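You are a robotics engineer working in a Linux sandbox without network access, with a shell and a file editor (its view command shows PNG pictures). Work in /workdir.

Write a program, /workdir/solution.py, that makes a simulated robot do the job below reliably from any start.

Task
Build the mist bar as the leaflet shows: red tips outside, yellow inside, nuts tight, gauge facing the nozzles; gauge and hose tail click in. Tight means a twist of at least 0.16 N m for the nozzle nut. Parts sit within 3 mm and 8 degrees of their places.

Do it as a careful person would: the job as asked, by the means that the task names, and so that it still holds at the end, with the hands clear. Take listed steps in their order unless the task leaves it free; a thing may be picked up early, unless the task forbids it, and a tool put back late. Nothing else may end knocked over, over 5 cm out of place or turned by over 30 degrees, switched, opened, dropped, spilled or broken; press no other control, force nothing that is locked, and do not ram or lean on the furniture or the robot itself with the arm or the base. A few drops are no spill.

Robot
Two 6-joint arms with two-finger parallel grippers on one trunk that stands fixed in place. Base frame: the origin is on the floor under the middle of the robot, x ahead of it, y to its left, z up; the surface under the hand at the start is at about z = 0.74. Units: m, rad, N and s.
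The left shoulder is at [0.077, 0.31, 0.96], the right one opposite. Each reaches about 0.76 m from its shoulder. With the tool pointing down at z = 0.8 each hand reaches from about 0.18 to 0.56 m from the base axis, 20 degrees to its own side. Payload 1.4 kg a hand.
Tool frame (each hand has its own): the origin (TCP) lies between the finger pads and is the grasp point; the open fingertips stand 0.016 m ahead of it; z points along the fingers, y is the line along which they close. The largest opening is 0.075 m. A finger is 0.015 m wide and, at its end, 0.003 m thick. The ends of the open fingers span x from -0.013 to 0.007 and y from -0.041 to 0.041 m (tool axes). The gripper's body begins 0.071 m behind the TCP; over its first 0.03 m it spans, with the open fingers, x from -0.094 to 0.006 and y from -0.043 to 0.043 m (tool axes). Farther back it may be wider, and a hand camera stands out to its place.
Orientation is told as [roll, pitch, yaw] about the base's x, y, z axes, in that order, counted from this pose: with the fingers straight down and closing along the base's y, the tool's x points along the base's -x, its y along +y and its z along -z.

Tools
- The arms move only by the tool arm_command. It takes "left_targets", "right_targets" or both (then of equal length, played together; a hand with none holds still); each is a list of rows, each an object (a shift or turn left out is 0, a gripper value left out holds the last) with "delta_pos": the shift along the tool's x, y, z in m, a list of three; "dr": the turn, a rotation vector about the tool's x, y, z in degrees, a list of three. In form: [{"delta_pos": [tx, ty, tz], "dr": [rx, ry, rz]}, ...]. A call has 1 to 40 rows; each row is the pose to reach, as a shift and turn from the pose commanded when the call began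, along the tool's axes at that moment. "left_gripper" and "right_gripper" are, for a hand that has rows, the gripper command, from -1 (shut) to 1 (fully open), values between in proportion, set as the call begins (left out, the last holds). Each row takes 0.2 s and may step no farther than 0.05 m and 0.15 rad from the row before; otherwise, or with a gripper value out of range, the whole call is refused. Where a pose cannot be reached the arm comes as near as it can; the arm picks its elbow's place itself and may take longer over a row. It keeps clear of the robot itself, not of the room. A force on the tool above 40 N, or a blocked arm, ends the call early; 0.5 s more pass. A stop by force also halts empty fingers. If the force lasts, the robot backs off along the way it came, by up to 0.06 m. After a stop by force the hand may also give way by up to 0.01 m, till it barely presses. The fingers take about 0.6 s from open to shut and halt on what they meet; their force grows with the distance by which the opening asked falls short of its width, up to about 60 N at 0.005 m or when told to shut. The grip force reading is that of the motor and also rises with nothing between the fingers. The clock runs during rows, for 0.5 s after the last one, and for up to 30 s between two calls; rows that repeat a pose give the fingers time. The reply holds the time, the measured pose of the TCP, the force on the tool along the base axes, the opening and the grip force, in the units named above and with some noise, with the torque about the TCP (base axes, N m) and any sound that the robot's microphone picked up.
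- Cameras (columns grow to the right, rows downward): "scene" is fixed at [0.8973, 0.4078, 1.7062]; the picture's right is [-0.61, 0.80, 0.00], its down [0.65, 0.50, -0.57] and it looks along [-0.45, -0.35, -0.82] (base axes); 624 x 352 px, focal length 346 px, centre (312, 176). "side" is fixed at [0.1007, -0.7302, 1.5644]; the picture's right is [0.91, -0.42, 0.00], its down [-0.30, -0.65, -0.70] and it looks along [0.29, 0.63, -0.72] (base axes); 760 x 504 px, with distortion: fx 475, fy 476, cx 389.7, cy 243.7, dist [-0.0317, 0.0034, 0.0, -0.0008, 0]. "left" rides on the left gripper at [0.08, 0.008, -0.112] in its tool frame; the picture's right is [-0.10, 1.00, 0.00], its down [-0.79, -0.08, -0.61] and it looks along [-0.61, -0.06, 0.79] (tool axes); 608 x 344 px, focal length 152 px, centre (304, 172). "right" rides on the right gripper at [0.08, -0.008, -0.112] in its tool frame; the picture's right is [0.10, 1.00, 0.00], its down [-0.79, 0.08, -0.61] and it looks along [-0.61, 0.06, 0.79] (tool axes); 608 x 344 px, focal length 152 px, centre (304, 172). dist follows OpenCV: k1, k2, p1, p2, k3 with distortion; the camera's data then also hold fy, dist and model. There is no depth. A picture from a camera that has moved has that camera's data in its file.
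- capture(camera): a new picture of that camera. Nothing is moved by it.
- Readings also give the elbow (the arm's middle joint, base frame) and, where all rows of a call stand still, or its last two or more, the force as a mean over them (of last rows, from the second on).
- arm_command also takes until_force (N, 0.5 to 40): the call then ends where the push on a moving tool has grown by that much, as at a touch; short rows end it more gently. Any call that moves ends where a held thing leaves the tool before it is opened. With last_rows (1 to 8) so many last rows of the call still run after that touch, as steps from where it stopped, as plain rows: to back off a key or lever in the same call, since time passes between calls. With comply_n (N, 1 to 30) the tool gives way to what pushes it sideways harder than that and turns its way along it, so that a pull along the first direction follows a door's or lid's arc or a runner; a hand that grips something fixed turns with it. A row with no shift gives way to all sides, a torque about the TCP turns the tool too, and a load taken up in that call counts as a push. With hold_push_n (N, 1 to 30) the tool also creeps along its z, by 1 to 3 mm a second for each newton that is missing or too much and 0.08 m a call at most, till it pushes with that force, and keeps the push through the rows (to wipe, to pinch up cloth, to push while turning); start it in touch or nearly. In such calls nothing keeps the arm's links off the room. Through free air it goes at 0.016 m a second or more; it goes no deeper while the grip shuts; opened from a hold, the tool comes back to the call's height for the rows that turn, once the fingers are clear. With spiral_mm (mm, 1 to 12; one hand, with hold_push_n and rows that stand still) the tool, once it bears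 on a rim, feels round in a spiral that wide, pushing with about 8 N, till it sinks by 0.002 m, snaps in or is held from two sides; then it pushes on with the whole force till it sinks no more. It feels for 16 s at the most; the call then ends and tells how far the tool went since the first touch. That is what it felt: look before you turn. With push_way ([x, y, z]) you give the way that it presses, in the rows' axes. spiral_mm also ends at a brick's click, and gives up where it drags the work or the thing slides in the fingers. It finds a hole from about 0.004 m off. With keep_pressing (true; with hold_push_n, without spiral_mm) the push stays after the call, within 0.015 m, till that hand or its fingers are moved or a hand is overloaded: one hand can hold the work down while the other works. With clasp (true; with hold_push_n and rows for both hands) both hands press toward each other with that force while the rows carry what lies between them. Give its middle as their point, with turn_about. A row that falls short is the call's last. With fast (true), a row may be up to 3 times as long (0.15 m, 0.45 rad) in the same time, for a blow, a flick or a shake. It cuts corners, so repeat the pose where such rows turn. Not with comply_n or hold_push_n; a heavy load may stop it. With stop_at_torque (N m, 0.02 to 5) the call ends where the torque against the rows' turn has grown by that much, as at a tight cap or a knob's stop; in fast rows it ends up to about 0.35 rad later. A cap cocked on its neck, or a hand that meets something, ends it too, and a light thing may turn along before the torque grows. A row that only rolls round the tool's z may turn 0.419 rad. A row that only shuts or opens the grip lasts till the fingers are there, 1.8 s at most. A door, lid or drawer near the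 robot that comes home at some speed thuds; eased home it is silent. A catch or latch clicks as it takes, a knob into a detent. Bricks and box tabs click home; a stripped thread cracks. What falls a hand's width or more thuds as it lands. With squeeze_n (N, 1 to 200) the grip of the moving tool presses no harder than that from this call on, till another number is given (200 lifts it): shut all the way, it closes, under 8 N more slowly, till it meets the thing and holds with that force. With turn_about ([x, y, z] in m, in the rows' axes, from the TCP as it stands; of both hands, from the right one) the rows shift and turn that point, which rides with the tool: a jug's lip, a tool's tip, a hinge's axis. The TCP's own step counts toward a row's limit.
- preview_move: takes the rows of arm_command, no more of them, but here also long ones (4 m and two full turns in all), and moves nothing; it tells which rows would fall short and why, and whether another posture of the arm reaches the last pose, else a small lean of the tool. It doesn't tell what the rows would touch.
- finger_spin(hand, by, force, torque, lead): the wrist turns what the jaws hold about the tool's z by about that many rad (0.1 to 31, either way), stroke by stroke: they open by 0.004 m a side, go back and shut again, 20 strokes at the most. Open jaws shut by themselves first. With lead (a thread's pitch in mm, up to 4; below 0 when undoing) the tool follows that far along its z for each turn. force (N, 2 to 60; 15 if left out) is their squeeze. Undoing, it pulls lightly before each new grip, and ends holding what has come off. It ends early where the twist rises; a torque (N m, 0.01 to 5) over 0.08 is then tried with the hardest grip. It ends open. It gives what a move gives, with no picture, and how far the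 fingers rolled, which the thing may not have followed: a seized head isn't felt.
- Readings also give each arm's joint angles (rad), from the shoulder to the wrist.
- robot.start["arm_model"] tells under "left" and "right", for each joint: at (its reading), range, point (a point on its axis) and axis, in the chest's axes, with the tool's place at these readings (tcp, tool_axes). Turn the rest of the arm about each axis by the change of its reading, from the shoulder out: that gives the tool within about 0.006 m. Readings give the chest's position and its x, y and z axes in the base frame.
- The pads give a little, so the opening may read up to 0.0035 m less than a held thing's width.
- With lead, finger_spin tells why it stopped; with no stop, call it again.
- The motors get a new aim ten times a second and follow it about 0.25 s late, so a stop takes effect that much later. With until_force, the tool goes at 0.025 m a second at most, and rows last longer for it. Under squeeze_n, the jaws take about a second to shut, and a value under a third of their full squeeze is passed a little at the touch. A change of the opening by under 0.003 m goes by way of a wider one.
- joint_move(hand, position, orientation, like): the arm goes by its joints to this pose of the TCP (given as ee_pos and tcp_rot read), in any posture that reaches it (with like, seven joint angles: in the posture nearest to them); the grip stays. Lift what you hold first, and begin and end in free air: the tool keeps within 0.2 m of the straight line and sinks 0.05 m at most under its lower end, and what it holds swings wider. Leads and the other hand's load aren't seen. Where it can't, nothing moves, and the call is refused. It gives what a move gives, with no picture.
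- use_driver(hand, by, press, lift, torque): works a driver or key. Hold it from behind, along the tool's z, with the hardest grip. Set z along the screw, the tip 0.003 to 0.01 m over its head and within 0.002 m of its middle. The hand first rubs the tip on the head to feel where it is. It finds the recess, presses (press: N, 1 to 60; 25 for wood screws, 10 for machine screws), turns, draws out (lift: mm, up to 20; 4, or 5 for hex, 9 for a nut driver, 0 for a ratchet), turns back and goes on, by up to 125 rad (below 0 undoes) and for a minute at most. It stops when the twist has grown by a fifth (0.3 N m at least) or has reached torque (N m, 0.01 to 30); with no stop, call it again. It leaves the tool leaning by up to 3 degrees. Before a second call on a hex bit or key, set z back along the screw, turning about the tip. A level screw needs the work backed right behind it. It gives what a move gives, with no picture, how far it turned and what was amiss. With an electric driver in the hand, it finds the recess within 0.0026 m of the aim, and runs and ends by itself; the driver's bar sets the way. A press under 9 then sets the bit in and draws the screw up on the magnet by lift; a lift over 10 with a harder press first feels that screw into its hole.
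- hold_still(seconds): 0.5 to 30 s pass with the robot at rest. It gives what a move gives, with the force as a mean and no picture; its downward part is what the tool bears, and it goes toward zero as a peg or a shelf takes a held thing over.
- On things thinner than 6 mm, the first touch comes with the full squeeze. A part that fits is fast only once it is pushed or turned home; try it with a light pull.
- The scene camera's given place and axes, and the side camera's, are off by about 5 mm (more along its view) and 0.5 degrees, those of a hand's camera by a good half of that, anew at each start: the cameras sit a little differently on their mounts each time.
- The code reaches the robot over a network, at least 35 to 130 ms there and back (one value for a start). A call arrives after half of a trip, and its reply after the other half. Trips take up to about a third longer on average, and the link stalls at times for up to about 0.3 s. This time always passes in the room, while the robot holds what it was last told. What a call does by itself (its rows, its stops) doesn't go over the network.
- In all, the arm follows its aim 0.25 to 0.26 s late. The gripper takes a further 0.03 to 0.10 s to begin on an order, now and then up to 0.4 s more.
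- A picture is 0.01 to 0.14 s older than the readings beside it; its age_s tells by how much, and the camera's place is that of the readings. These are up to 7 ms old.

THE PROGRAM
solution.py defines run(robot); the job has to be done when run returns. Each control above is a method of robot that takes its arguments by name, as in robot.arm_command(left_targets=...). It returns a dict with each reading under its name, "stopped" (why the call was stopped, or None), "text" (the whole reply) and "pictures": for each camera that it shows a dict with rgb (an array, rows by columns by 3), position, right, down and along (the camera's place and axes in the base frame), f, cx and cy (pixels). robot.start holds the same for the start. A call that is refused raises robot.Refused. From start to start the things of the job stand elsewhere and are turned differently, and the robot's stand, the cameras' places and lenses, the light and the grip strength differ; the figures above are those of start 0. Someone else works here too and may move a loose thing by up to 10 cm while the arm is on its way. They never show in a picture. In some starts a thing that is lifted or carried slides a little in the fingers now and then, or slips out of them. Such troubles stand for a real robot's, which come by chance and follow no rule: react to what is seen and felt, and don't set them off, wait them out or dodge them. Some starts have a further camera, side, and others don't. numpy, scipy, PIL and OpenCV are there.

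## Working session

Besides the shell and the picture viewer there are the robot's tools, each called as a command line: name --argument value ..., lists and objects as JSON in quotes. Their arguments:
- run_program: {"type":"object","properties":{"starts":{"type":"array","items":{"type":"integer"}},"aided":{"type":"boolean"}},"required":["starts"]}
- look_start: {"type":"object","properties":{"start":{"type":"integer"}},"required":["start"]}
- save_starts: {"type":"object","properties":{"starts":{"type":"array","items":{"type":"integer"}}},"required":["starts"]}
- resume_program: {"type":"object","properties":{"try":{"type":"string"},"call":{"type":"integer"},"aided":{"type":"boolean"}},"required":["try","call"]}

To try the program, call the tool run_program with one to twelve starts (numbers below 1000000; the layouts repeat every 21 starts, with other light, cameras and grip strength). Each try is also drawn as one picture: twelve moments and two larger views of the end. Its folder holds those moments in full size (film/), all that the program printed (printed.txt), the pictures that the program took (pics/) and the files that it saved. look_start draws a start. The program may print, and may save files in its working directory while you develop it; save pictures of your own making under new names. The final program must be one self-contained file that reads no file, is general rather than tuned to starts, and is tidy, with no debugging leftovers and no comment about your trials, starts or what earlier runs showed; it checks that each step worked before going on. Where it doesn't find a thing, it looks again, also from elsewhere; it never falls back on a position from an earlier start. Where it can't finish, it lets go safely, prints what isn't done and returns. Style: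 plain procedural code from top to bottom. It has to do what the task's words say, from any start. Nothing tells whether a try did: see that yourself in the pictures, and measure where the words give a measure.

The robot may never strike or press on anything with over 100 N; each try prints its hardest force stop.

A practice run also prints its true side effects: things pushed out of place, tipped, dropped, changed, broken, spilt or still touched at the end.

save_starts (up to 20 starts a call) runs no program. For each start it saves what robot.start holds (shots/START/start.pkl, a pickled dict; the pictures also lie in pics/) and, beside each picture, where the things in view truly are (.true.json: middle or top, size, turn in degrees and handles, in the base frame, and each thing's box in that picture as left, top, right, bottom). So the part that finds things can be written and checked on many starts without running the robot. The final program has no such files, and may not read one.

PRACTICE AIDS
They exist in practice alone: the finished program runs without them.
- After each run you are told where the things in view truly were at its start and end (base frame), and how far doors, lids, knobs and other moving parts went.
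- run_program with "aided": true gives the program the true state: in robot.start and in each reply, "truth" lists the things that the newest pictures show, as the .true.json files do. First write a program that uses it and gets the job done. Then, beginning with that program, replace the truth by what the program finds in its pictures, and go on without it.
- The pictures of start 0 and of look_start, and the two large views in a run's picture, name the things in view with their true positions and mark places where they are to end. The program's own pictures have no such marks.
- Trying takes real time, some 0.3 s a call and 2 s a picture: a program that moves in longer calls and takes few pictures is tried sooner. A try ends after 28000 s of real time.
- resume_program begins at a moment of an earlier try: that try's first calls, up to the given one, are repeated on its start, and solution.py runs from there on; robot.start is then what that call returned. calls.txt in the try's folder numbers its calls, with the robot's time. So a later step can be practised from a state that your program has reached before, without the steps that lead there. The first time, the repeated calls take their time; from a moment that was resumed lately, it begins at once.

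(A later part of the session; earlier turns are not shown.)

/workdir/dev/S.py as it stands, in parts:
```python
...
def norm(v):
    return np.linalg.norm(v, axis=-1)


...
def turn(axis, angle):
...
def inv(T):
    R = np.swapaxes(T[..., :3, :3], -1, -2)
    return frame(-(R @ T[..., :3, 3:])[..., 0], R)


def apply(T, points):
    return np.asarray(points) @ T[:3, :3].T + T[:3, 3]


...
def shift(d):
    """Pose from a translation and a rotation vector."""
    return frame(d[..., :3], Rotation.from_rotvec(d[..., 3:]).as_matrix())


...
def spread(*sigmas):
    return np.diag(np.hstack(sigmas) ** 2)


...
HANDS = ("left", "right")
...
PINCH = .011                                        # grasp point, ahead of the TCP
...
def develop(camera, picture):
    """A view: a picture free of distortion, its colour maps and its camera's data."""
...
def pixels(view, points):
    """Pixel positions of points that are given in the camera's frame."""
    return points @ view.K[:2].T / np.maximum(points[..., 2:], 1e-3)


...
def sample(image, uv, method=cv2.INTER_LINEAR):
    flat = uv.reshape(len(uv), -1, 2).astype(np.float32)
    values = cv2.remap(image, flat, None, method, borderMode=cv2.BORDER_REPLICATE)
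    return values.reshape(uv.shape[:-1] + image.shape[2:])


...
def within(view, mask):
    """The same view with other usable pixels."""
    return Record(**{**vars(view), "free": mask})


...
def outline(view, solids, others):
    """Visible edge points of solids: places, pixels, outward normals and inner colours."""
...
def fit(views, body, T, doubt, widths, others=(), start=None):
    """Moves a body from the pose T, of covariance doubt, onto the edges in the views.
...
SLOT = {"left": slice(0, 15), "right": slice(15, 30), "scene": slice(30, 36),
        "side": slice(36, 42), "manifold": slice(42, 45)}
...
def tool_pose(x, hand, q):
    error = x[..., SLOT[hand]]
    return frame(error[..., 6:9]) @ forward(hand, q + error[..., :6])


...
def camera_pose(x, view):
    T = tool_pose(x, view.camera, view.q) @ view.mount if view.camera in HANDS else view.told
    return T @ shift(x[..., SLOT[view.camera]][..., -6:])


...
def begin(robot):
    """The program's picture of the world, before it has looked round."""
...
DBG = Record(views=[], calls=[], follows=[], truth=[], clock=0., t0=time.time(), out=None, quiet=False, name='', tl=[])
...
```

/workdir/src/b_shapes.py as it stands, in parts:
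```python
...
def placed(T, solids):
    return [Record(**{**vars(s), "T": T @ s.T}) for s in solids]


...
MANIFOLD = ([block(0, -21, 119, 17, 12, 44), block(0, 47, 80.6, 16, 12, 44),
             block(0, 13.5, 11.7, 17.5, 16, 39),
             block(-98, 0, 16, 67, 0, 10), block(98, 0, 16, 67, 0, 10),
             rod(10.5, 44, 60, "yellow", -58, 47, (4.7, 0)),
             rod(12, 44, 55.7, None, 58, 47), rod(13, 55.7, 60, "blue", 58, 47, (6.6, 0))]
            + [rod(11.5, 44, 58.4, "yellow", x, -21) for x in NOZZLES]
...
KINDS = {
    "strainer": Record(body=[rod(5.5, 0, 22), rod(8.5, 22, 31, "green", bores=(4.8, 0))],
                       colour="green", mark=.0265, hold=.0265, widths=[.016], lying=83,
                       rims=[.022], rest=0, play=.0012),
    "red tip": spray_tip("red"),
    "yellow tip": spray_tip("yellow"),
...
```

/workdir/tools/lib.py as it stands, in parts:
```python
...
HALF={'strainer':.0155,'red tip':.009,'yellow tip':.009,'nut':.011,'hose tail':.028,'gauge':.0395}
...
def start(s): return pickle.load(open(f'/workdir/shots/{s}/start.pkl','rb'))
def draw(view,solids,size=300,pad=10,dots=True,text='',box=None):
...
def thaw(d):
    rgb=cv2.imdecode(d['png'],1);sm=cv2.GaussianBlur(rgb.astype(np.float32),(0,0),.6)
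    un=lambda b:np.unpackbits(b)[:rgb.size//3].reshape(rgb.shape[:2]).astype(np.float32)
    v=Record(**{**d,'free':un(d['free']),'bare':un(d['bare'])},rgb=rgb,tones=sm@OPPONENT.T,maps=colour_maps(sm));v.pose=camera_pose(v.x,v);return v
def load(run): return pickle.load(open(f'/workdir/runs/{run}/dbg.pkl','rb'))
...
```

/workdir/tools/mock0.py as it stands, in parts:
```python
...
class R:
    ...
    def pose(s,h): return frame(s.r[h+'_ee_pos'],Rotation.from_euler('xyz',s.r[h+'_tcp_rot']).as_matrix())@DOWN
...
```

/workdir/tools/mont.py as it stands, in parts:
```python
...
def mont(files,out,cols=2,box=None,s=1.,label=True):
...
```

```bash
cd /workdir; grep -v " cal " runs/012_start14/out.txt | cut -c1-170 | sed 's/  */ /g' | head -190
```

```text
 1 anchor left False [-0.4 0.1 -0.1 -0. 0. -0.4]
 4 anchor right False [0. 0. 0. 0. 0. 0.]
 8 STEP 0 strainer
 58 furniture 1 2 13
 58 parts 14 h1.4@0.694,-0.262/0 n1.7@0.559,-0.352/0 s1.6@0.394,0.272/0 s1.6@0.630,0.376/0 n1.6@0.399,-0.404/0 s1.5@0.618,0.447/0 s1.5@0.489,-0.007/0 n1.5@0.400,-0.356/0
 146 furniture 1 2 13
 146 parts 14 h1.4@0.690,-0.252/0 y1.6@0.424,-0.068/0 n1.6@0.560,-0.353/1 s1.6@0.490,-0.004/2 s1.6@0.629,0.376/0 s1.5@0.620,0.448/0 n1.5@0.399,-0.404/0 n1.5@0.493,-0.093/
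 146 STEP 0 strainer
 146 route strainer right tilt 40 cost 0.0 0.7 
 191 locate strainer 1.41 0.65 0.75 1 err [0.8 0.8 1. ] tilt 0 yaw 31.0
 191 route strainer right tilt 40 cost 0.0 0.6 
 195 refine strainer 0.60 0.80 [ 0.1 -0. -0.1]
 195 refine strainer 0.46 0.81 [ 0.6 -0.3 -0.2]
 195 take 0 [14.8 1. 17. ] err [1.2 0.7 0.8] tilt 0 yaw 31.0
 198 refine strainer 0.59 0.70 [-0.7 0.3 0.3]
 198 refine strainer 0.43 0.70 [0.3 0.2 0. ]
 198 take 1 [ 0.2 1.1 -1.9] err [1. 1.2 1.1] tilt 0 yaw 31.0
 199 refine strainer 0.53 0.65 [-0.7 -0.1 0.3]
 199 refine strainer 0.40 0.66 [-0.1 1. 0.6]
 199 take 2 [-0.8 1.1 -2.6] err [0.3 2.1 2. ] tilt 0 yaw 31.0
 200 refine strainer 0.52 0.63 [ 0.3 -1.1 -0.8]
 200 refine strainer 0.33 0.64 [-0. 0.6 0.3]
 200 take 3 [-1.3 -0.1 0.1] err [0.6 1.2 1.6] tilt 0 yaw 31.0
 202 gap 0.0161 43.2
 204 bring cost 0.2
 207 held 0.41 0.57 [-0.3 -1.7 -0.1 5. -2.9 -4.1] 0.0161 err [ 2. -2.4 0.2] tilt 1 yaw 23.0
 210 held 0.47 0.67 [-0.5 1. -0.6 -0.5 22.6 0.3] 0.0161 err [ 0.4 -0.2 0.1] tilt 1 yaw 22.0
 210 dip 0 aim [-0. -0.] foot [ 0.8 1.2 20.2] in 0.00 TRUE [ 1.2 -0.9 20.5] tilt 1 yaw 22.0 man [0.625, -0.002] 101.0
 213 held 0.44 0.66 [-0.7 1.3 -0.5 0.3 20.9 -0.5] 0.0161 err [0.6 0.5 0.2] tilt 2 yaw 23.0
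 213 dip 1 aim [2. 0.6] foot [ 1.1 1.2 19.6] in 0.00 TRUE [ 0.2 -0.8 19.5] tilt 2 yaw 23.0 man [0.625, -0.002] 101.0
 216 held 0.49 0.62 [-0.7 1.4 -0.3 -2.2 6. 1.7] 0.0161 err [ 0.9 0.7 -0.4] tilt 3 yaw 22.0
 216 dip 2 aim [3.1 1.3] foot [ 8. 2.4 21.9] in 0.00 TRUE [ 0.1 -6.9 22.5] tilt 3 yaw 22.0 man [0.625, -0.002] 101.0
 219 held 0.44 0.61 [-0.7 1.1 -0.5 -0.2 19.4 0. ] 0.0161 err [ 0.7 0.3 -0.2] tilt 1 yaw 23.0
 219 dip 3 aim [2.7 1. ] foot [-0. -0.3 17.5] in 0.87 TRUE [-0.6 0.4 17.5] tilt 1 yaw 23.0 man [0.625, -0.002] 101.0
 222 lower -1.0 7.5
 225 seated? 0.62 0.69 [ 0.4 -0.1 -0. 11.4 -9.2 -0.2] TRUE [-0.6 0.4 0.5] tilt 0 yaw 23.0 man [0.625, -0.002] 101.0
 225 STEP 1 strainer
 225 route strainer right tilt 46 cost 0.1 0.9 
 233 locate strainer 1.54 0.65 0.90 1 err [0.1 1.6 2.7] tilt 0 yaw 178.0
 233 route strainer right tilt 46 cost 0.1 0.9 
 237 refine strainer 0.62 0.83 [-0.2 0.1 0.1]
 237 refine strainer 0.55 0.82 [-0.2 0.7 -0.1]
 237 take 0 [11.7 1.7 12.7] err [-0.2 2.3 2.8] tilt 0 yaw 178.0
 240 refine strainer 0.59 0.70 [ 0.1 -0.7 0.1]
 240 refine strainer 0.51 0.70 [-0.6 0.4 0.2]
 240 take 1 [-4. 2.4 -0.1] err [-0.7 2.1 3. ] tilt 0 yaw 178.0
 241 refine strainer 0.49 0.64 [ 0.8 -0.7 0.1]
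 241 refine strainer 0.52 0.73 [-3.1 2. 1.6]
 241 take 2 [-0.3 3.3 -0.9] err [-3. 3.4 4.6] tilt 0 yaw 178.0
 242 refine strainer 0.49 0.64 [ 2.9 -2. -1.5]
 242 refine strainer 0.51 0.74 [-3.2 2.1 0.6]
 242 take 3 [0.2 1.2 0.3] err [-3.2 3.6 3.7] tilt 0 yaw 178.0
 244 gap 0.0156 48.1
 246 bring cost 0.2
 250 held 0.57 0.77 [-0.1 1.8 0.3 -1.3 32.7 1.3] 0.0156 err [0.5 1.1 0.5] tilt 1 yaw 135.0
 253 held 0.57 0.75 [ 0.5 1.7 -0.3 -0.1 95.1 0. ] 0.0156 err [-0.7 1.1 0.7] tilt 3 yaw 134.0
 253 dip 0 aim [-0. -0.] foot [ 1.3 -1. 22.1] in 0.00 TRUE [-2.1 -2.5 21.5] tilt 3 yaw 134.0 man [0.625, -0.002] 101.0
 256 held 0.56 0.73 [-0.1 1.7 -0.1 -1.8 63.7 1.8] 0.0156 err [-0.3 0.5 -0.1] tilt 7 yaw 134.0
 256 dip 1 aim [-0.4 -0.1] foot [ 5. 3.1 22.3] in 0.00 TRUE [ 1.5 -5.2 22.5] tilt 7 yaw 134.0 man [0.625, -0.002] 101.0
 259 held 0.55 0.74 [ 0.1 2.2 0. -2.5 54. 2.6] 0.0156 err [-0.5 1.3 0.4] tilt 5 yaw 134.0
 259 dip 2 aim [-0.4 -0.1] foot [-1.6 -0.6 20.4] in 0.01 TRUE [-1.3 1.5 20.5] tilt 5 yaw 134.0 man [0.625, -0.002] 101.0
 262 held 0.54 0.75 [ 0.2 2.2 0.1 -2.1 40.7 2.3] 0.0156 err [0. 1.3 0.6] tilt 4 yaw 134.0
 262 dip 3 aim [0.5 0.3] foot [-1. -0.1 16.8] in 1.00 TRUE [-1.3 1.5 16.5] tilt 4 yaw 134.0 man [0.625, -0.002] 101.0
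 264 lower -1.0 4.6
 268 seated? 0.57 0.74 [ 0.1 -0.1 -0.2 36.6 -0.4 -0.1] TRUE [-0.5 0.3 0.5] tilt 0 yaw 135.0 man [0.625, -0.002] 101.0
 268 STEP 2 strainer
 268 route strainer left tilt 40 cost 0.0 0.7 
 282 locate strainer 1.70 0.81 0.90 0 err [-0.1 2. -0.1] tilt 0 yaw -85.0
 282 route strainer left tilt 40 cost 0.0 0.7 
 285 refine strainer 0.78 0.74 [ 0. -0. -0.1]
 285 refine strainer 0.73 0.75 [ 0.1 -0.2 -0.1]
 285 take 0 [16.3 0.9 17.8] err [ 0.1 1.8 -0.3] tilt 0 yaw -85.0
 289 refine strainer 0.78 0.73 [-0.1 0.3 0. ]
 289 refine strainer 0.72 0.73 [ 0.1 -0. -0. ]
 289 take 1 [-0.1 0.9 0.1] err [ 0.2 2.1 -0.3] tilt 0 yaw -85.0
 291 gap 0.0159 43.8
 293 bring cost 0.3
 296 held 0.61 0.78 [ -0.7 -0.9 -0.9 1.5 124.9 -1.3] 0.0159 err [-1.1 1. -0.3] tilt 1 yaw -120.0
 299 held 0.61 0.71 [-0.9 -1.3 -0.7 1.1 95.7 -0.9] 0.0159 err [-0.9 0.4 -1.4] tilt 7 yaw -120.0
 299 dip 0 aim [0. 0.] foot [-0.5 -0.2 19.1] in 0.09 TRUE [-0.5 0.1 20.5] tilt 7 yaw -120.0 man [0.625, -0.002] 101.0
 302 held 0.68 0.73 [ -0.7 -1.5 -0.5 1.4 106.7 -1.2] 0.0159 err [-0.7 0.3 -0.8] tilt 6 yaw -120.0
 302 dip 1 aim [ 1.8 -0.9] foot [ 2.3 -0.2 20.5] in 0.00 TRUE [-1.1 -2.8 21.5] tilt 6 yaw -120.0 man [0.625, -0.002] 101.0
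 305 held 0.63 0.73 [ -0.7 -1.5 -0.5 0.8 102.8 -0.5] 0.0159 err [-1.6 -0.1 -1.9] tilt 7 yaw -120.0
 305 dip 2 aim [ 2.5 -1.6] foot [ 3.8 -1.6 20.6] in 0.00 TRUE [-2.4 -4.6 22.5] tilt 7 yaw -120.0 man [0.625, -0.002] 101.0
 308 held 0.63 0.71 [-1.1 -1. -0.9 1.6 73.5 -1.3] 0.0159 err [-0.5 0.5 -1.4] tilt 6 yaw -120.0
 308 dip 3 aim [ 1.3 -1.1] foot [ 0.8 -0.1 20.3] in 0.00 TRUE [-0.7 -0.9 21.5] tilt 6 yaw -120.0 man [0.625, -0.002] 101.0
 311 held 0.67 0.70 [-1. -0.9 -0.8 0.7 86.4 -0.5] 0.0159 err [-0.4 0.8 -0.9] tilt 4 yaw -120.0
 311 dip 4 aim [ 1.9 -1.6] foot [-0.7 -1.7 20.7] in 0.00 TRUE [-2.5 0.5 21.5] tilt 4 yaw -120.0 man [0.625, -0.002] 101.0
 314 held 0.65 0.71 [-1. -1.1 -0.8 0.1 90.9 0. ] 0.0159 err [-1. 0.5 -1.6] tilt 6 yaw -120.0
 314 dip 5 aim [ 2. -1.5] foot [ 4.1 -3.1 20.9] in 0.00 TRUE [-4.4 -4.2 22.5] tilt 6 yaw -120.0 man [0.625, -0.002] 101.0
 318 held 0.67 0.70 [-1.2 -0.9 -1. 0.9 74.3 -0.7] 0.0159 err [-0.6 0.4 -0.1] tilt 5 yaw -120.0
 318 dip 6 aim [ 1.8 -1.4] foot [ 0.5 -0.3 20.3] in 0.00 TRUE [-0.7 -0.9 20.5] tilt 5 yaw -120.0 man [0.625, -0.002] 101.0
 320 held 0.65 0.70 [-1.1 -1. -0.9 0.3 72.7 -0.2] 0.0159 err [-0.8 0.2 -1.2] tilt 5 yaw -120.0
 320 dip 7 aim [ 2. -1.5] foot [ 5.6 -2.3 21.2] in 0.00 TRUE [-3.6 -5.4 22.5] tilt 5 yaw -120.0 man [0.625, -0.002] 101.0
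 324 held 0.68 0.70 [-1.1 -1. -0.9 0.6 76.2 -0.5] 0.0159 err [-0.4 0. -1.1] tilt 4 yaw -120.0
 324 dip 8 aim [ 2. -1.5] foot [-0.5 -0.4 19.5] in 0.00 TRUE [-0.5 0.1 20.5] tilt 4 yaw -120.0 man [0.625, -0.002] 101.0
 327 held 0.67 0.69 [-1.1 -0.9 -0.9 0.1 75.6 0. ] 0.0159 err [-0.1 0.3 -0.7] tilt 5 yaw -121.0
 327 dip 9 aim [ 2. -1.5] foot [ 0.9 -1.2 20.7] in 0.00 TRUE [-1.7 -0.7 21.5] tilt 5 yaw -121.0 man [0.625, -0.002] 101.0
 330 held 0.60 0.70 [-1.1 -1.1 -0.8 0.6 76.5 -0.4] 0.0159 err [-0.2 0.2 -1.2] tilt 6 yaw -121.0
 330 dip 10 aim [ 2.2 -1.5] foot [ 6. -3.5 21.2] in 0.00 TRUE [-4.6 -5.2 22.5] tilt 6 yaw -121.0 man [0.625, -0.002] 101.0
 333 held 0.63 0.69 [-1. -1. -0.8 1.1 86.3 -0.9] 0.0159 err [-0.7 0.3 -0.5] tilt 4 yaw -120.0
 333 dip 11 aim [ 2.2 -1.5] foot [-1.9 0.7 14.1] in 0.97 TRUE [ 0.7 0.9 14.5] tilt 4 yaw -120.0 man [0.625, -0.002] 101.0
 335 lower -1.0 7.6
 338 seated? 0.71 0.63 [-0.1 -0.1 -0.4 18.2 -7.5 0.1] TRUE [-0.3 1.1 0.5] tilt 0 yaw -121.0 man [0.625, -0.002] 101.0
 338 STEP 3 strainer
 338 route strainer left tilt 35 cost 0.0 0.4 
 348 locate strainer 1.59 0.74 0.86 1 err [1.2 2.1 0. ] tilt 0 yaw 122.0
 348 route strainer left tilt 35 cost 0.0 0.4 
 351 refine strainer 0.72 0.80 [ 0.1 0.2 -0.3]
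 351 refine strainer 0.71 0.81 [ 0.1 0.3 -0.3]
 351 take 0 [12.4 0.3 17.1] err [ 1.2 2.6 -0.5] tilt 0 yaw 122.0
 354 refine strainer 0.71 0.75 [-0.1 -0.4 0.4]
 354 refine strainer 0.65 0.74 [0.2 0.3 0.1]
 354 take 1 [-1.4 0.6 -0.2] err [ 1.4 2.5 -0. ] tilt 0 yaw 122.0
 356 gap 0.0157 47.0
 358 bring cost 0.2
 362 held 0.76 0.66 [ -1.5 -0.3 -0.9 -0.1 -23.5 0.1] 0.0157 err [ 2.3 -0.2 -0.8] tilt 1 yaw 78.0
 365 held 0.75 0.67 [-1.2 -0.2 -1. 0.6 20. -0.4] 0.0157 err [ 1. 0.3 -1.1] tilt 1 yaw 78.0
 365 dip 0 aim [ 0. -0.] foot [-0.2 0.2 17. ] in 0.99 TRUE [-0.2 1. 17.5] tilt 1 yaw 78.0 man [0.625, -0.002] 101.0
 367 lower -1.0 6.8
 370 seated? 0.74 0.74 [ 0. -0.2 0.3 17.9 4.1 0.1] TRUE [-0.4 0. 0.5] tilt 0 yaw 77.0 man [0.625, -0.002] 101.0
 370 STEP 4 red tip
 370 route red tip left tilt 44 cost 0.6 5.6 ('VIA', array([ 0.492, -0.01 , 0.74 ]), 0)
 380 locate red tip 1.49 0.61 0.88 0 err [ 0.5 -0. -1.2] tilt 0 yaw 141.0
 380 route red tip left tilt 44 cost 0.5 5.6 ('VIA', array([ 0.492, -0.01 , 0.74 ]), 0)
 386 refine red tip 0.60 0.75 [-0.1 -0.1 0.1]
 386 refine red tip 0.56 0.74 [ 0. -0.3 0.1]
 386 take 0 [ 4.6 0.5 12. ] err [ 0.7 -0.5 -1. ] tilt 0 yaw 141.0
 389 refine red tip 0.57 0.66 [ 0.2 0.4 -0.3]
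 389 refine red tip 0.44 0.66 [0. 0. 0.1]
 389 take 1 [-3.2 2.7 -0.1] err [ 1. -0.2 -1.1] tilt 0 yaw 141.0
 390 refine red tip 0.55 0.57 [-0.1 -0.1 0.3]
 390 refine red tip 0.52 0.67 [1.8 2.3 0.6]
 390 take 2 [-3.4 1.7 -1.3] err [ 2.6 1.4 -0.3] tilt 0 yaw 141.0
 391 refine red tip 0.52 0.53 [-1.8 -2.3 -0.7]
 391 refine red tip 0.25 0.53 [0.4 0.5 0.1]
 391 take 3 [-0.8 -3. 2.2] err [ 0.9 -0.8 -0.9] tilt 0 yaw 141.0
 392 refine red tip 0.58 0.62 [-0.4 -0.4 -0.2]
 392 refine red tip 0.52 0.61 [ 0. -0.4 0.3]
 392 take 4 [-2.7 -0.9 -0.9] err [ 0.8 -1.3 -0.8] tilt 0 yaw 141.0
 394 gap 0.0155 47.4
 397 STEP 4 red tip
 397 route red tip left tilt 48 cost 1.7 6.8 ('VIA', array([ 0.492, -0.01 , 0.74 ]), 0)
 405 locate red tip 1.47 0.60 0.87 0 err [ 0.5 0.2 -0.9] tilt 0 yaw 141.0
 405 route red tip left tilt 48 cost 1.7 6.8 ('VIA', array([ 0.492, -0.01 , 0.74 ]), 0)
 410 refine red tip 0.60 0.74 [-0.2 -0. -0. ]
 410 refine red tip 0.59 0.75 [-0.2 -0.4 -0.3]
 410 take 0 [14.8 0.3 13.3] err [ 0.2 0.2 -1.3] tilt 0 yaw 141.0
 413 refine red tip 0.57 0.62 [0.5 0.4 0.5]
 413 refine red tip 0.50 0.62 [ 0. -0.1 0.1]
 413 take 1 [-2. 2.7 0.4] err [ 0.8 0.7 -0.7] tilt 0 yaw 141.0
 414 refine red tip 0.50 0.52 [ 0.2 0.1 -0.2]
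 414 refine red tip 0.42 0.54 [1.1 1.3 0. ]
 414 take 2 [-4.3 2.2 -0.4] err [ 1.9 2. -0.8] tilt 0 yaw 141.0
 415 refine red tip 0.53 0.70 [-0.9 -1.2 0.2]
 415 refine red tip 0.60 0.74 [1. 1.1 0.4]
 415 take 3 [ 2.3 -0.3 1.1] err [ 1.9 1.6 -0.2] tilt 0 yaw 141.0
 416 refine red tip 0.54 0.52 [-1.4 -1.1 -0.4]
 416 refine red tip 0.49 0.55 [1.4 1.4 0.2]
 416 take 4 [-4.8 1.3 -2.1] err [ 1.9 1.8 -0.4] tilt 0 yaw 141.0
 419 gap 0.0155 48.6
 422 STEP 4 red tip
 422 route red tip left tilt 46 cost 1.6 6.7 ('VIA', array([ 0.492, -0.01 , 0.74 ]), 0)
 430 locate red tip 1.50 0.62 0.88 1 err [ 0.8 0.1 -1. ] tilt 0 yaw 153.0
 430 route red tip left tilt 42 cost 2.1 7.2 ('VIA', array([ 0.492, -0.01 , 0.74 ]), 0)
 436 refine red tip 0.62 0.82 [ 0. 0.1 -0.1]
 436 refine red tip 0.60 0.82 [ 0.1 0.1 -0.1]
 436 take 0 [10.6 -2.1 14.1] err [ 0.8 0.4 -1.2] tilt 0 yaw 153.0
 439 refine red tip 0.60 0.80 [-0.2 -0. 0.3]
 439 refine red tip 0.53 0.80 [0.2 0.2 0.2]
 439 take 1 [0. 0. 1.5] err [ 0.8 0.6 -0.6] tilt 0 yaw 153.0
 441 gap 0.0099 47.5
 443 bring cost 0.1
 447 held 0.33 0.66 [-2. -0.1 -1.1 -0.1 62.8 0.1] 0.0098 err [-7.7 6. 0.9] tilt 9 yaw 75.0
 447 bring cost 0.3
 451 lower -1.0 2.4
 454 set down err [-8.8 9.4 0. ] tilt 0 yaw 74.0
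 454 STEP 4 red tip
 454 route red tip right tilt 40 cost 0.1 0.9 
 469 locate red tip 1.20 0.49 0.71 0 err [0.1 1.2 0.6] tilt 0 yaw 74.0
 469 route red tip right tilt 40 cost 0.1 0.9 
 473 refine red tip 0.49 0.78 [ 0.1 -0.1 -0.4]
 473 refine red tip 0.44 0.79 [ 0.2 0. -0.2]
 473 take 0 [16.7 0.9 15.5] err [0.4 1.2 0. ] tilt 0 yaw 74.0
 476 refine red tip 0.46 0.76 [-0.1 -0. 0.1]
 476 refine red tip 0.36 0.76 [ 0.3 0.1 -0.2]
 476 take 1 [ 1.4 0.2 -0. ] err [ 0.6 1.2 -0.1] tilt 0 yaw 74.0
 478 gap 0.0 43.9
 481 STEP 4 red tip
 481 route red tip right tilt 40 cost 0.3 1.1 
```

```bash
cd /workdir; cat > tools/pv.py <<'EOF'
# pv.py RUN t0 t1 [names] : crops round the pinch point
from lib import *
run,t0,t1=sys.argv[1],float(sys.argv[2]),float(sys.argv[3]);names=sys.argv[4].split(',') if len(sys.argv)>4 else None
D=load(run);ims=[];V=D['views'];R=int(os.environ.get('R',42));size=int(os.environ.get('SIZE',250))
for i,d in enumerate(V):
    if not t0<=d['clock']<=t1 or names and d['name'] not in names or d['camera'] not in HANDS: continue
    v=thaw(d);T=tool_pose(v.x,v.camera,v.q);u=pixels(v,apply(inv(v.pose)@T,[0,0,PINCH])).astype(int)
    box=(max(0,u[0]-R),max(0,u[1]-R),min(608,u[0]+R),min(344,u[1]+R))
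    h=V[i+1]['held'] if i+1<len(V) and d['held'] and V[i+1].get('held') else d['held']
    ims.append(draw(v,placed(T@h[1],KINDS[h[0]].body) if h else MANIFOLD[:1],size,dots=bool(h) and 'NODOT' not in os.environ,text='%d %d %s'%(i,d['clock'],d['name'][:6]),box=box))
import shutil
if os.path.exists('v/a.png'): os.remove('v/a.png')
print(len(ims));cv2.imwrite('v/a.png',mont(ims[::int(os.environ.get('EVERY',1))][:24],int(os.environ.get('COLS',6))))
EOF
cat tools/mont.py; python tools/pv.py 012_start14 385 500 take,regard
```

```text
import sys,cv2,numpy as np,glob
def mont(files,out,cols=2,box=None,s=1.,label=True):
    ims=[]
    for f in files:
        im=cv2.imread(f) if isinstance(f,str) else f
        if box: im=im[box[1]:box[3],box[0]:box[2]]
        im=cv2.resize(im,None,fx=s,fy=s,interpolation=cv2.INTER_CUBIC if s>=1 else cv2.INTER_AREA)
        if isinstance(f,str) and label: cv2.putText(im,f.split('/')[-1][:-4],(3,14),0,.5,(0,255,255),1)
        ims.append(im)
    H=max(i.shape[0] for i in ims);W=max(i.shape[1] for i in ims)
    ims=[cv2.copyMakeBorder(i,0,H-i.shape[0],0,W-i.shape[1],0) for i in ims]
    while len(ims)%cols: ims.append(ims[0]*0)
    cv2.imwrite(out,np.vstack([np.hstack(ims[i:i+cols]) for i in range(0,len(ims),cols)]))
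if __name__=='__main__':
    # out cols scale box files...
    a=sys.argv; box=None if a[4]=='-' else list(map(int,a[4].split(',')))
    mont(a[5:],'/workdir/v/'+a[1]+'.png',int(a[2]),box,float(a[3]))
15Traceback (most recent call last):
  File "/workdir/tools/pv.py", line 13, in <module>
    print(len(ims));cv2.imwrite('v/a.png',mont(ims[::int(os.environ.get('EVERY',1))][:24],int(os.environ.get('COLS',6))))
                                          ~~~~^^^^^^^^^^^^^^^^^^^^^^^^^^^^^^^^^^^^^^^^^^^^^^^^^^^^^^^^^^^^^^^^^^^^^^^^^^
  File "/workdir/tools/mont.py", line 13, in mont
    cv2.imwrite(out,np.vstack([np.hstack(ims[i:i+cols]) for i in range(0,len(ims),cols)]))
    ~~~~~~~~~~~^^^^^^^^^^^^^^^^^^^^^^^^^^^^^^^^^^^^^^^^^^^^^^^^^^^^^^^^^^^^^^^^^^^^^^^^^^^
cv2.error: OpenCV(4.12.0) :-1: error: (-5:Bad argument) in function 'imwrite'
> Overload resolution failed:
>  - Expected 'filename' to be a str or path-like object
>  - Expected 'filename' to be a str or path-like object
```

```bash
cd /workdir; sed -i "s|print(len(ims));cv2.imwrite.*|print(len(ims));mont(ims[::int(os.environ.get('EVERY',1))][:24],'v/a.png',int(os.environ.get('COLS',6)))|" tools/pv.py; COLS=5 SIZE=300 python tools/pv.py 012_start14 385 500 take,regard; tail -12 runs/012_start14/out.txt | cut -c1-150
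```

```text
15
 473    refine red tip 0.44 0.79 [ 0.2  0.  -0.2]
 473    take 0 [16.7  0.9 15.5] err [0.4 1.2 0. ] tilt 0 yaw 74.0
 476    cal right none
 476    refine red tip 0.46 0.76 [-0.1 -0.   0.1]
 476    refine red tip 0.36 0.76 [ 0.3  0.1 -0.2]
 476    take 1 [ 1.4  0.2 -0. ] err [ 0.6  1.2 -0.1] tilt 0 yaw 74.0
 478    gap 0.0 43.9
 481 STEP 4 red tip
 481    route red tip right tilt 40 cost 0.3 1.1 
 484    cal right 0.40 679 [ 0.5 -0.4  0.1 -3.  -2.   6.5] chi 4
 488    cal right 0.47 448 [ 0.1  0.6  0.   0.2  1.6 -1. ] chi 1
 488    locate red tip 1.35 0.57 0.81 102 err [0.4 1.2 0.5] tilt 103 yaw 91.0
```

View /workdir/v/a.png

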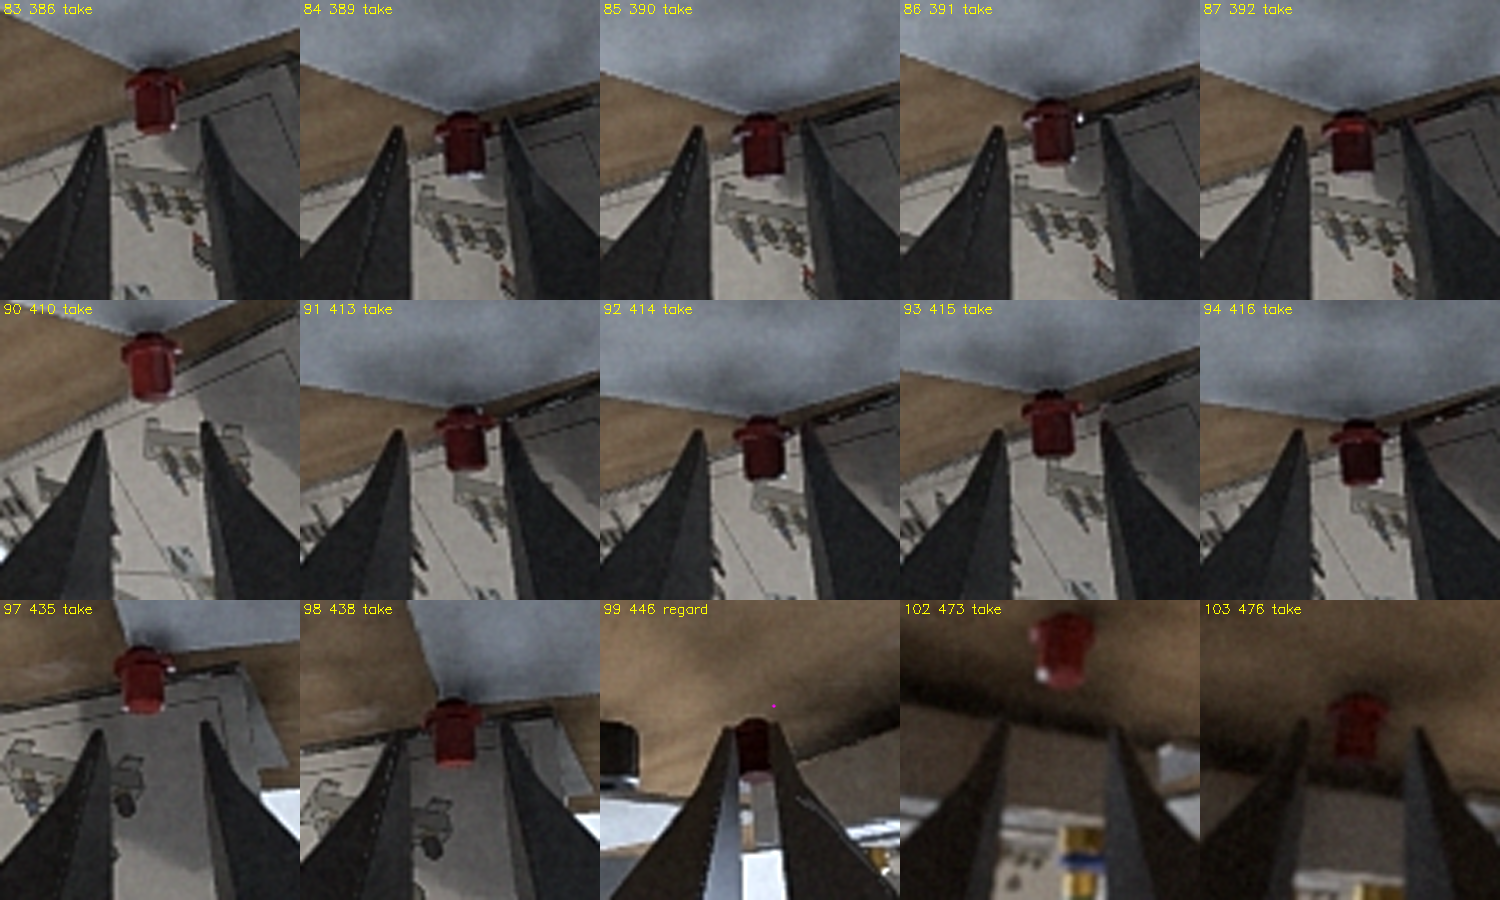

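```bash
cd /workdir; ls runs/00[3-9]*/pics | wc -l; for r in runs/00[3-6]*; do echo $r $(ls $r/pics | wc -l) $(ls $r | tr '\n' ' '); done; cat > tools/q11.py <<'EOF'
from lib import *
ims=[]
for s in (14,15,18,21):
    st=start(s);w=begin(Record(start=st));h='left'
    v=develop(h,st['pictures'][h]);v.pose=w.arm[h].mount
    X,Z=np.meshgrid(np.arange(-.05,.02,.0002),np.arange(-.06,.03,.0002))
    P=np.stack([X,X*0-.0375,Z],-1);im=sample(v.rgb,pixels(v,apply(inv(v.pose),P)),cv2.INTER_CUBIC)[...,::-1]
    im=((im/255.)**.55*255).astype(np.uint8).copy()
    for x in range(0,350,50):
        for z in range(0,450,50): cv2.circle(im,(x,z),2 if (x,z)!=(250,300) else 4,(0,0,255),-1)
    ims.append(im)
mont(ims,'v/a.png',4)
EOF
rm -f v/a.png; python tools/q11.py
```

```text
645
runs/003_start0 28 calls.txt film film.png log.pkl pics printed.txt solution.py
runs/004_start0 56 calls.txt film film.png i00_nut_hi.png i01_nut.png i02_hose_hi.png i03_hose.png i04_strainer_hi.png i05_strainer.png i06_red_hi.png i07_red.png i08_gauge_hi.png i09_gauge.png i10_leaf.png i11_leaf.png i12_leaf.png i13_noz.png i14_noz.png i15_port.png i16_blue.png i17_man.png i18_grip.png i19_grip.png i20_grip.png i21_half.png i22_grip.png i23_shut.png log.pkl pics printed.txt solution.py
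runs/005_start0 100 calls.txt film film.png i00_open.png i01_right.png i02_right.png i03_right.png i04_right.png i05_right.png i06_right.png i07_right.png i08_right.png i09_right.png i10_right.png i11_right.png i12_right.png i13_right.png i14_right.png i15_right.png i16_right.png i17_right.png i18_right.png i19_right.png i20_right.png i21_right.png i22_right.png i23_open.png i24_left.png i25_left.png i26_left.png i27_left.png i28_left.png i29_left.png i30_left.png i31_left.png i32_left.png i33_left.png i34_left.png i35_left.png i36_left.png i37_left.png i38_left.png i39_left.png i40_left.png i41_left.png i42_left.png i43_left.png i44_left.png i45_left.png log.pkl pics printed.txt solution.py
runs/005_start1 100 calls.txt film film.png i00_open.png i01_right.png i02_right.png i03_right.png i04_right.png i05_right.png i06_right.png i07_right.png i08_right.png i09_right.png i10_right.png i11_right.png i12_right.png i13_right.png i14_right.png i15_right.png i16_right.png i17_right.png i18_right.png i19_right.png i20_right.png i21_right.png i22_right.png i23_open.png i24_left.png i25_left.png i26_left.png i27_left.png i28_left.png i29_left.png i30_left.png i31_left.png i32_left.png i33_left.png i34_left.png i35_left.png i36_left.png i37_left.png i38_left.png i39_left.png i40_left.png i41_left.png i42_left.png i43_left.png i44_left.png i45_left.png log.pkl pics printed.txt solution.py
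runs/005_start3 100 calls.txt film film.png i00_open.png i01_right.png i02_right.png i03_right.png i04_right.png i05_right.png i06_right.png i07_right.png i08_right.png i09_right.png i10_right.png i11_right.png i12_right.png i13_right.png i14_right.png i15_right.png i16_right.png i17_right.png i18_right.png i19_right.png i20_right.png i21_right.png i22_right.png i23_open.png i24_left.png i25_left.png i26_left.png i27_left.png i28_left.png i29_left.png i30_left.png i31_left.png i32_left.png i33_left.png i34_left.png i35_left.png i36_left.png i37_left.png i38_left.png i39_left.png i40_left.png i41_left.png i42_left.png i43_left.png i44_left.png i45_left.png log.pkl pics printed.txt solution.py
runs/006_start3 76 calls.txt film film.png i00_pre.png i01_held.png i02_up.png i03_over.png i04_over.png i05_over.png i06_over.png i07_over.png i08_over.png i09_over.png i10_over.png i11_over.png i12_over.png i13_over.png i14_over.png i15_over.png i16_over.png i17_in.png i18_done.png i19_pre.png i20_held.png i21_up.png i22_over.png i23_over.png i24_over.png i25_over.png i26_over.png i27_over.png i28_over.png i29_over.png i30_over.png i31_over.png i32_in.png i33_done.png log.pkl out.txt pics printed.txt solution.py
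```

View /workdir/v/a.png

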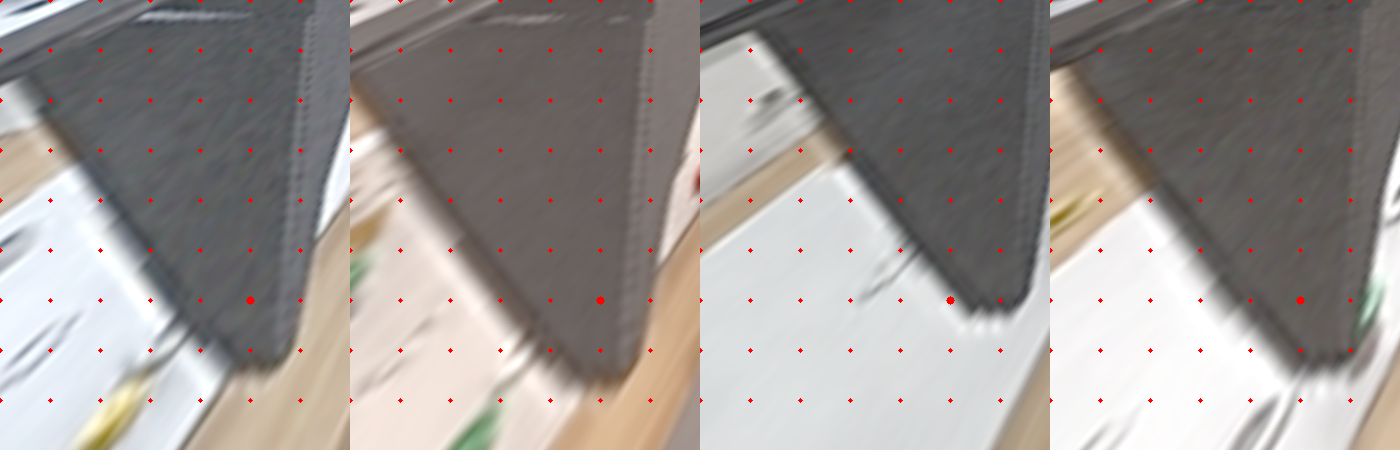

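```bash
cd /workdir; cat > tools/q11.py <<'EOF'
from lib import *
ims=[];D=load('012_start14');x=D['views'][-1]['x'];P=D['views'][-1]['P']
st=start(14);w=begin(Record(start=st))
for h in HANDS:
    print(h,x[SLOT[h]]*1e3,np.sqrt(np.diag(P))[SLOT[h]]*1e3)
    v=develop(h,st['pictures'][h]);v.pose=w.arm[h].mount@shift(x[SLOT[h]][-6:])
    for side in (-1,1):
        X,Z=np.meshgrid(np.arange(-.03,.02,.000143),np.arange(-.02,.03,.000143))
        P3=np.stack([X,X*0+side*.0375,Z],-1);im=sample(v.rgb,pixels(v,apply(inv(v.pose),P3)),cv2.INTER_CUBIC)[...,::-1]
        im=((im/255.)**.55*255).astype(np.uint8).copy()
        for a in range(0,350,70):
            for z in range(0,350,70): cv2.circle(im,(a,z),2 if (a,z)!=(210,140) else 4,(0,0,255),-1)
        ims.append(im)
mont(ims,'v/a.png',4)
print([ (k,st['pictures'][k]['f'],st['pictures'][k]['cx'],st['pictures'][k]['cy'],st['pictures'][k].get('dist')) for k in st['pictures']])
EOF
rm -f v/a.png; python tools/q11.py
```

```text
left [  6.1112   9.558    2.509  -11.0981  15.2801  59.0469  -0.4371  -1.2343   6.6905   0.7837  -0.8273  -4.1602   3.7529  -3.3076  -2.5632] [5.858  3.5592 4.6766 5.1148 2.5598 5.033  6.7116 5.9541 2.2926 0.8102 1.078  0.4273 1.7197 3.5264 4.1362]
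right [ 1.5527 17.2084 -6.6865 12.4619  8.0949 54.7477  1.9088 -4.2819  6.5608  0.6925  0.7495  3.9771  3.9689  2.0541  1.7859] [5.8551 3.5171 4.0343 4.1407 1.8491 5.1385 5.9782 5.9266 2.0115 0.7029 1.1    0.3484 1.4489 3.4256 4.0875]
[('scene', 483.6, 312.0, 176.0, None), ('right', 152.1, 304.0, 172.0, None), ('left', 152.1, 304.0, 172.0, None), ('side', 558.3, 389.7, 243.7, array([-0.0317,  0.0034,  0.    , -0.0008,  0.    ]))]
```

View /workdir/v/a.png

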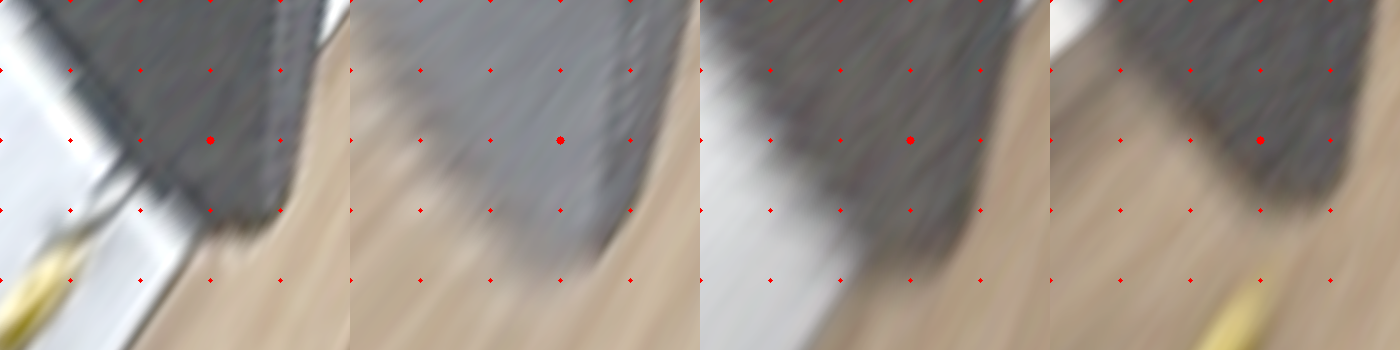

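```bash
cd /workdir; cat > tools/q12.py <<'EOF'
# rectified views of a part on the plane through its axis; q12.py RUN kind i,j,k [run kind ...]
from lib import *
DBG.quiet=True;ims=[];A=sys.argv[1:]
def profile(v,T,kind,px=11):
    H=HALF[kind]*2e3;R=max(13,H*.36);px=min(px*1.3,430/(H+12))
    e=apply(inv(T),v.pose[:3,3]);T=T@turn('z',np.arctan2(e[1],e[0]))
    Y,Z=np.meshgrid(np.arange(-R,R,1/px),np.arange(H+6,-6,-1/px))
    im=sample(v.rgb,pixels(v,apply(inv(v.pose)@T,np.stack([Y*0,Y,Z],-1)/1e3)),cv2.INTER_CUBIC)[...,::-1]
    im=((im/255.)**.6*255).astype(np.uint8).copy()
    p=apply(inv(T),outline(within(v,v.bare),placed(T,KINDS[kind].body),[])[0]);e=apply(inv(T),v.pose[:3,3]);p=(e+(p-e)*(e[0]/(e[0]-p[:,:1])))*1e3
    for a in p: cv2.circle(im,(int((a[1]+R)*px),int((H+6-a[2])*px)),1,(255,0,255),-1)
    return im
for run,kind,idx in zip(A[::3],A[1::3],A[2::3]):
    D=load(run);V=[thaw(D['views'][int(i)]) for i in idx.split(',')];x=V[-1].x
    for v in V: v.pose=camera_pose(x,v)
    T0=tool_pose(x,V[-1].camera,V[-1].q)
    T=min((T for k,T in V[-1].parts if k==kind),key=lambda T:norm((T-T0)[:3,3]))
    for v in V:
        f=fit([v],KINDS[kind].body,T,spread([.0007]*3,[.002]*3),(2,1.2,.8));ims.append(profile(v,f.T,kind))
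mont(ims,'v/a.png',int(os.environ.get('COLS',4)))
EOF
python - <<'EOF'
import sys; sys.path.insert(0,'tools')
from lib import *
D=load('012_start14');print([(i,int(d['clock']),d['name'][:4]) for i,d in enumerate(D['views']) if 268<d['clock']<300 or 338<d['clock']<366])
EOF
rm -f v/a.png; python tools/q12.py 012_start14 strainer 56,57,58,59 012_start14 'red tip' 95,96,97,98
```

```text
[(56, 277, 'look'), (57, 281, 'look'), (58, 285, 'take'), (59, 288, 'take'), (60, 296, 'rega'), (61, 299, 'rega'), (73, 338, 'is_s'), (74, 343, 'look'), (75, 347, 'look'), (76, 350, 'take'), (77, 353, 'take'), (78, 361, 'rega'), (79, 364, 'rega')]
```

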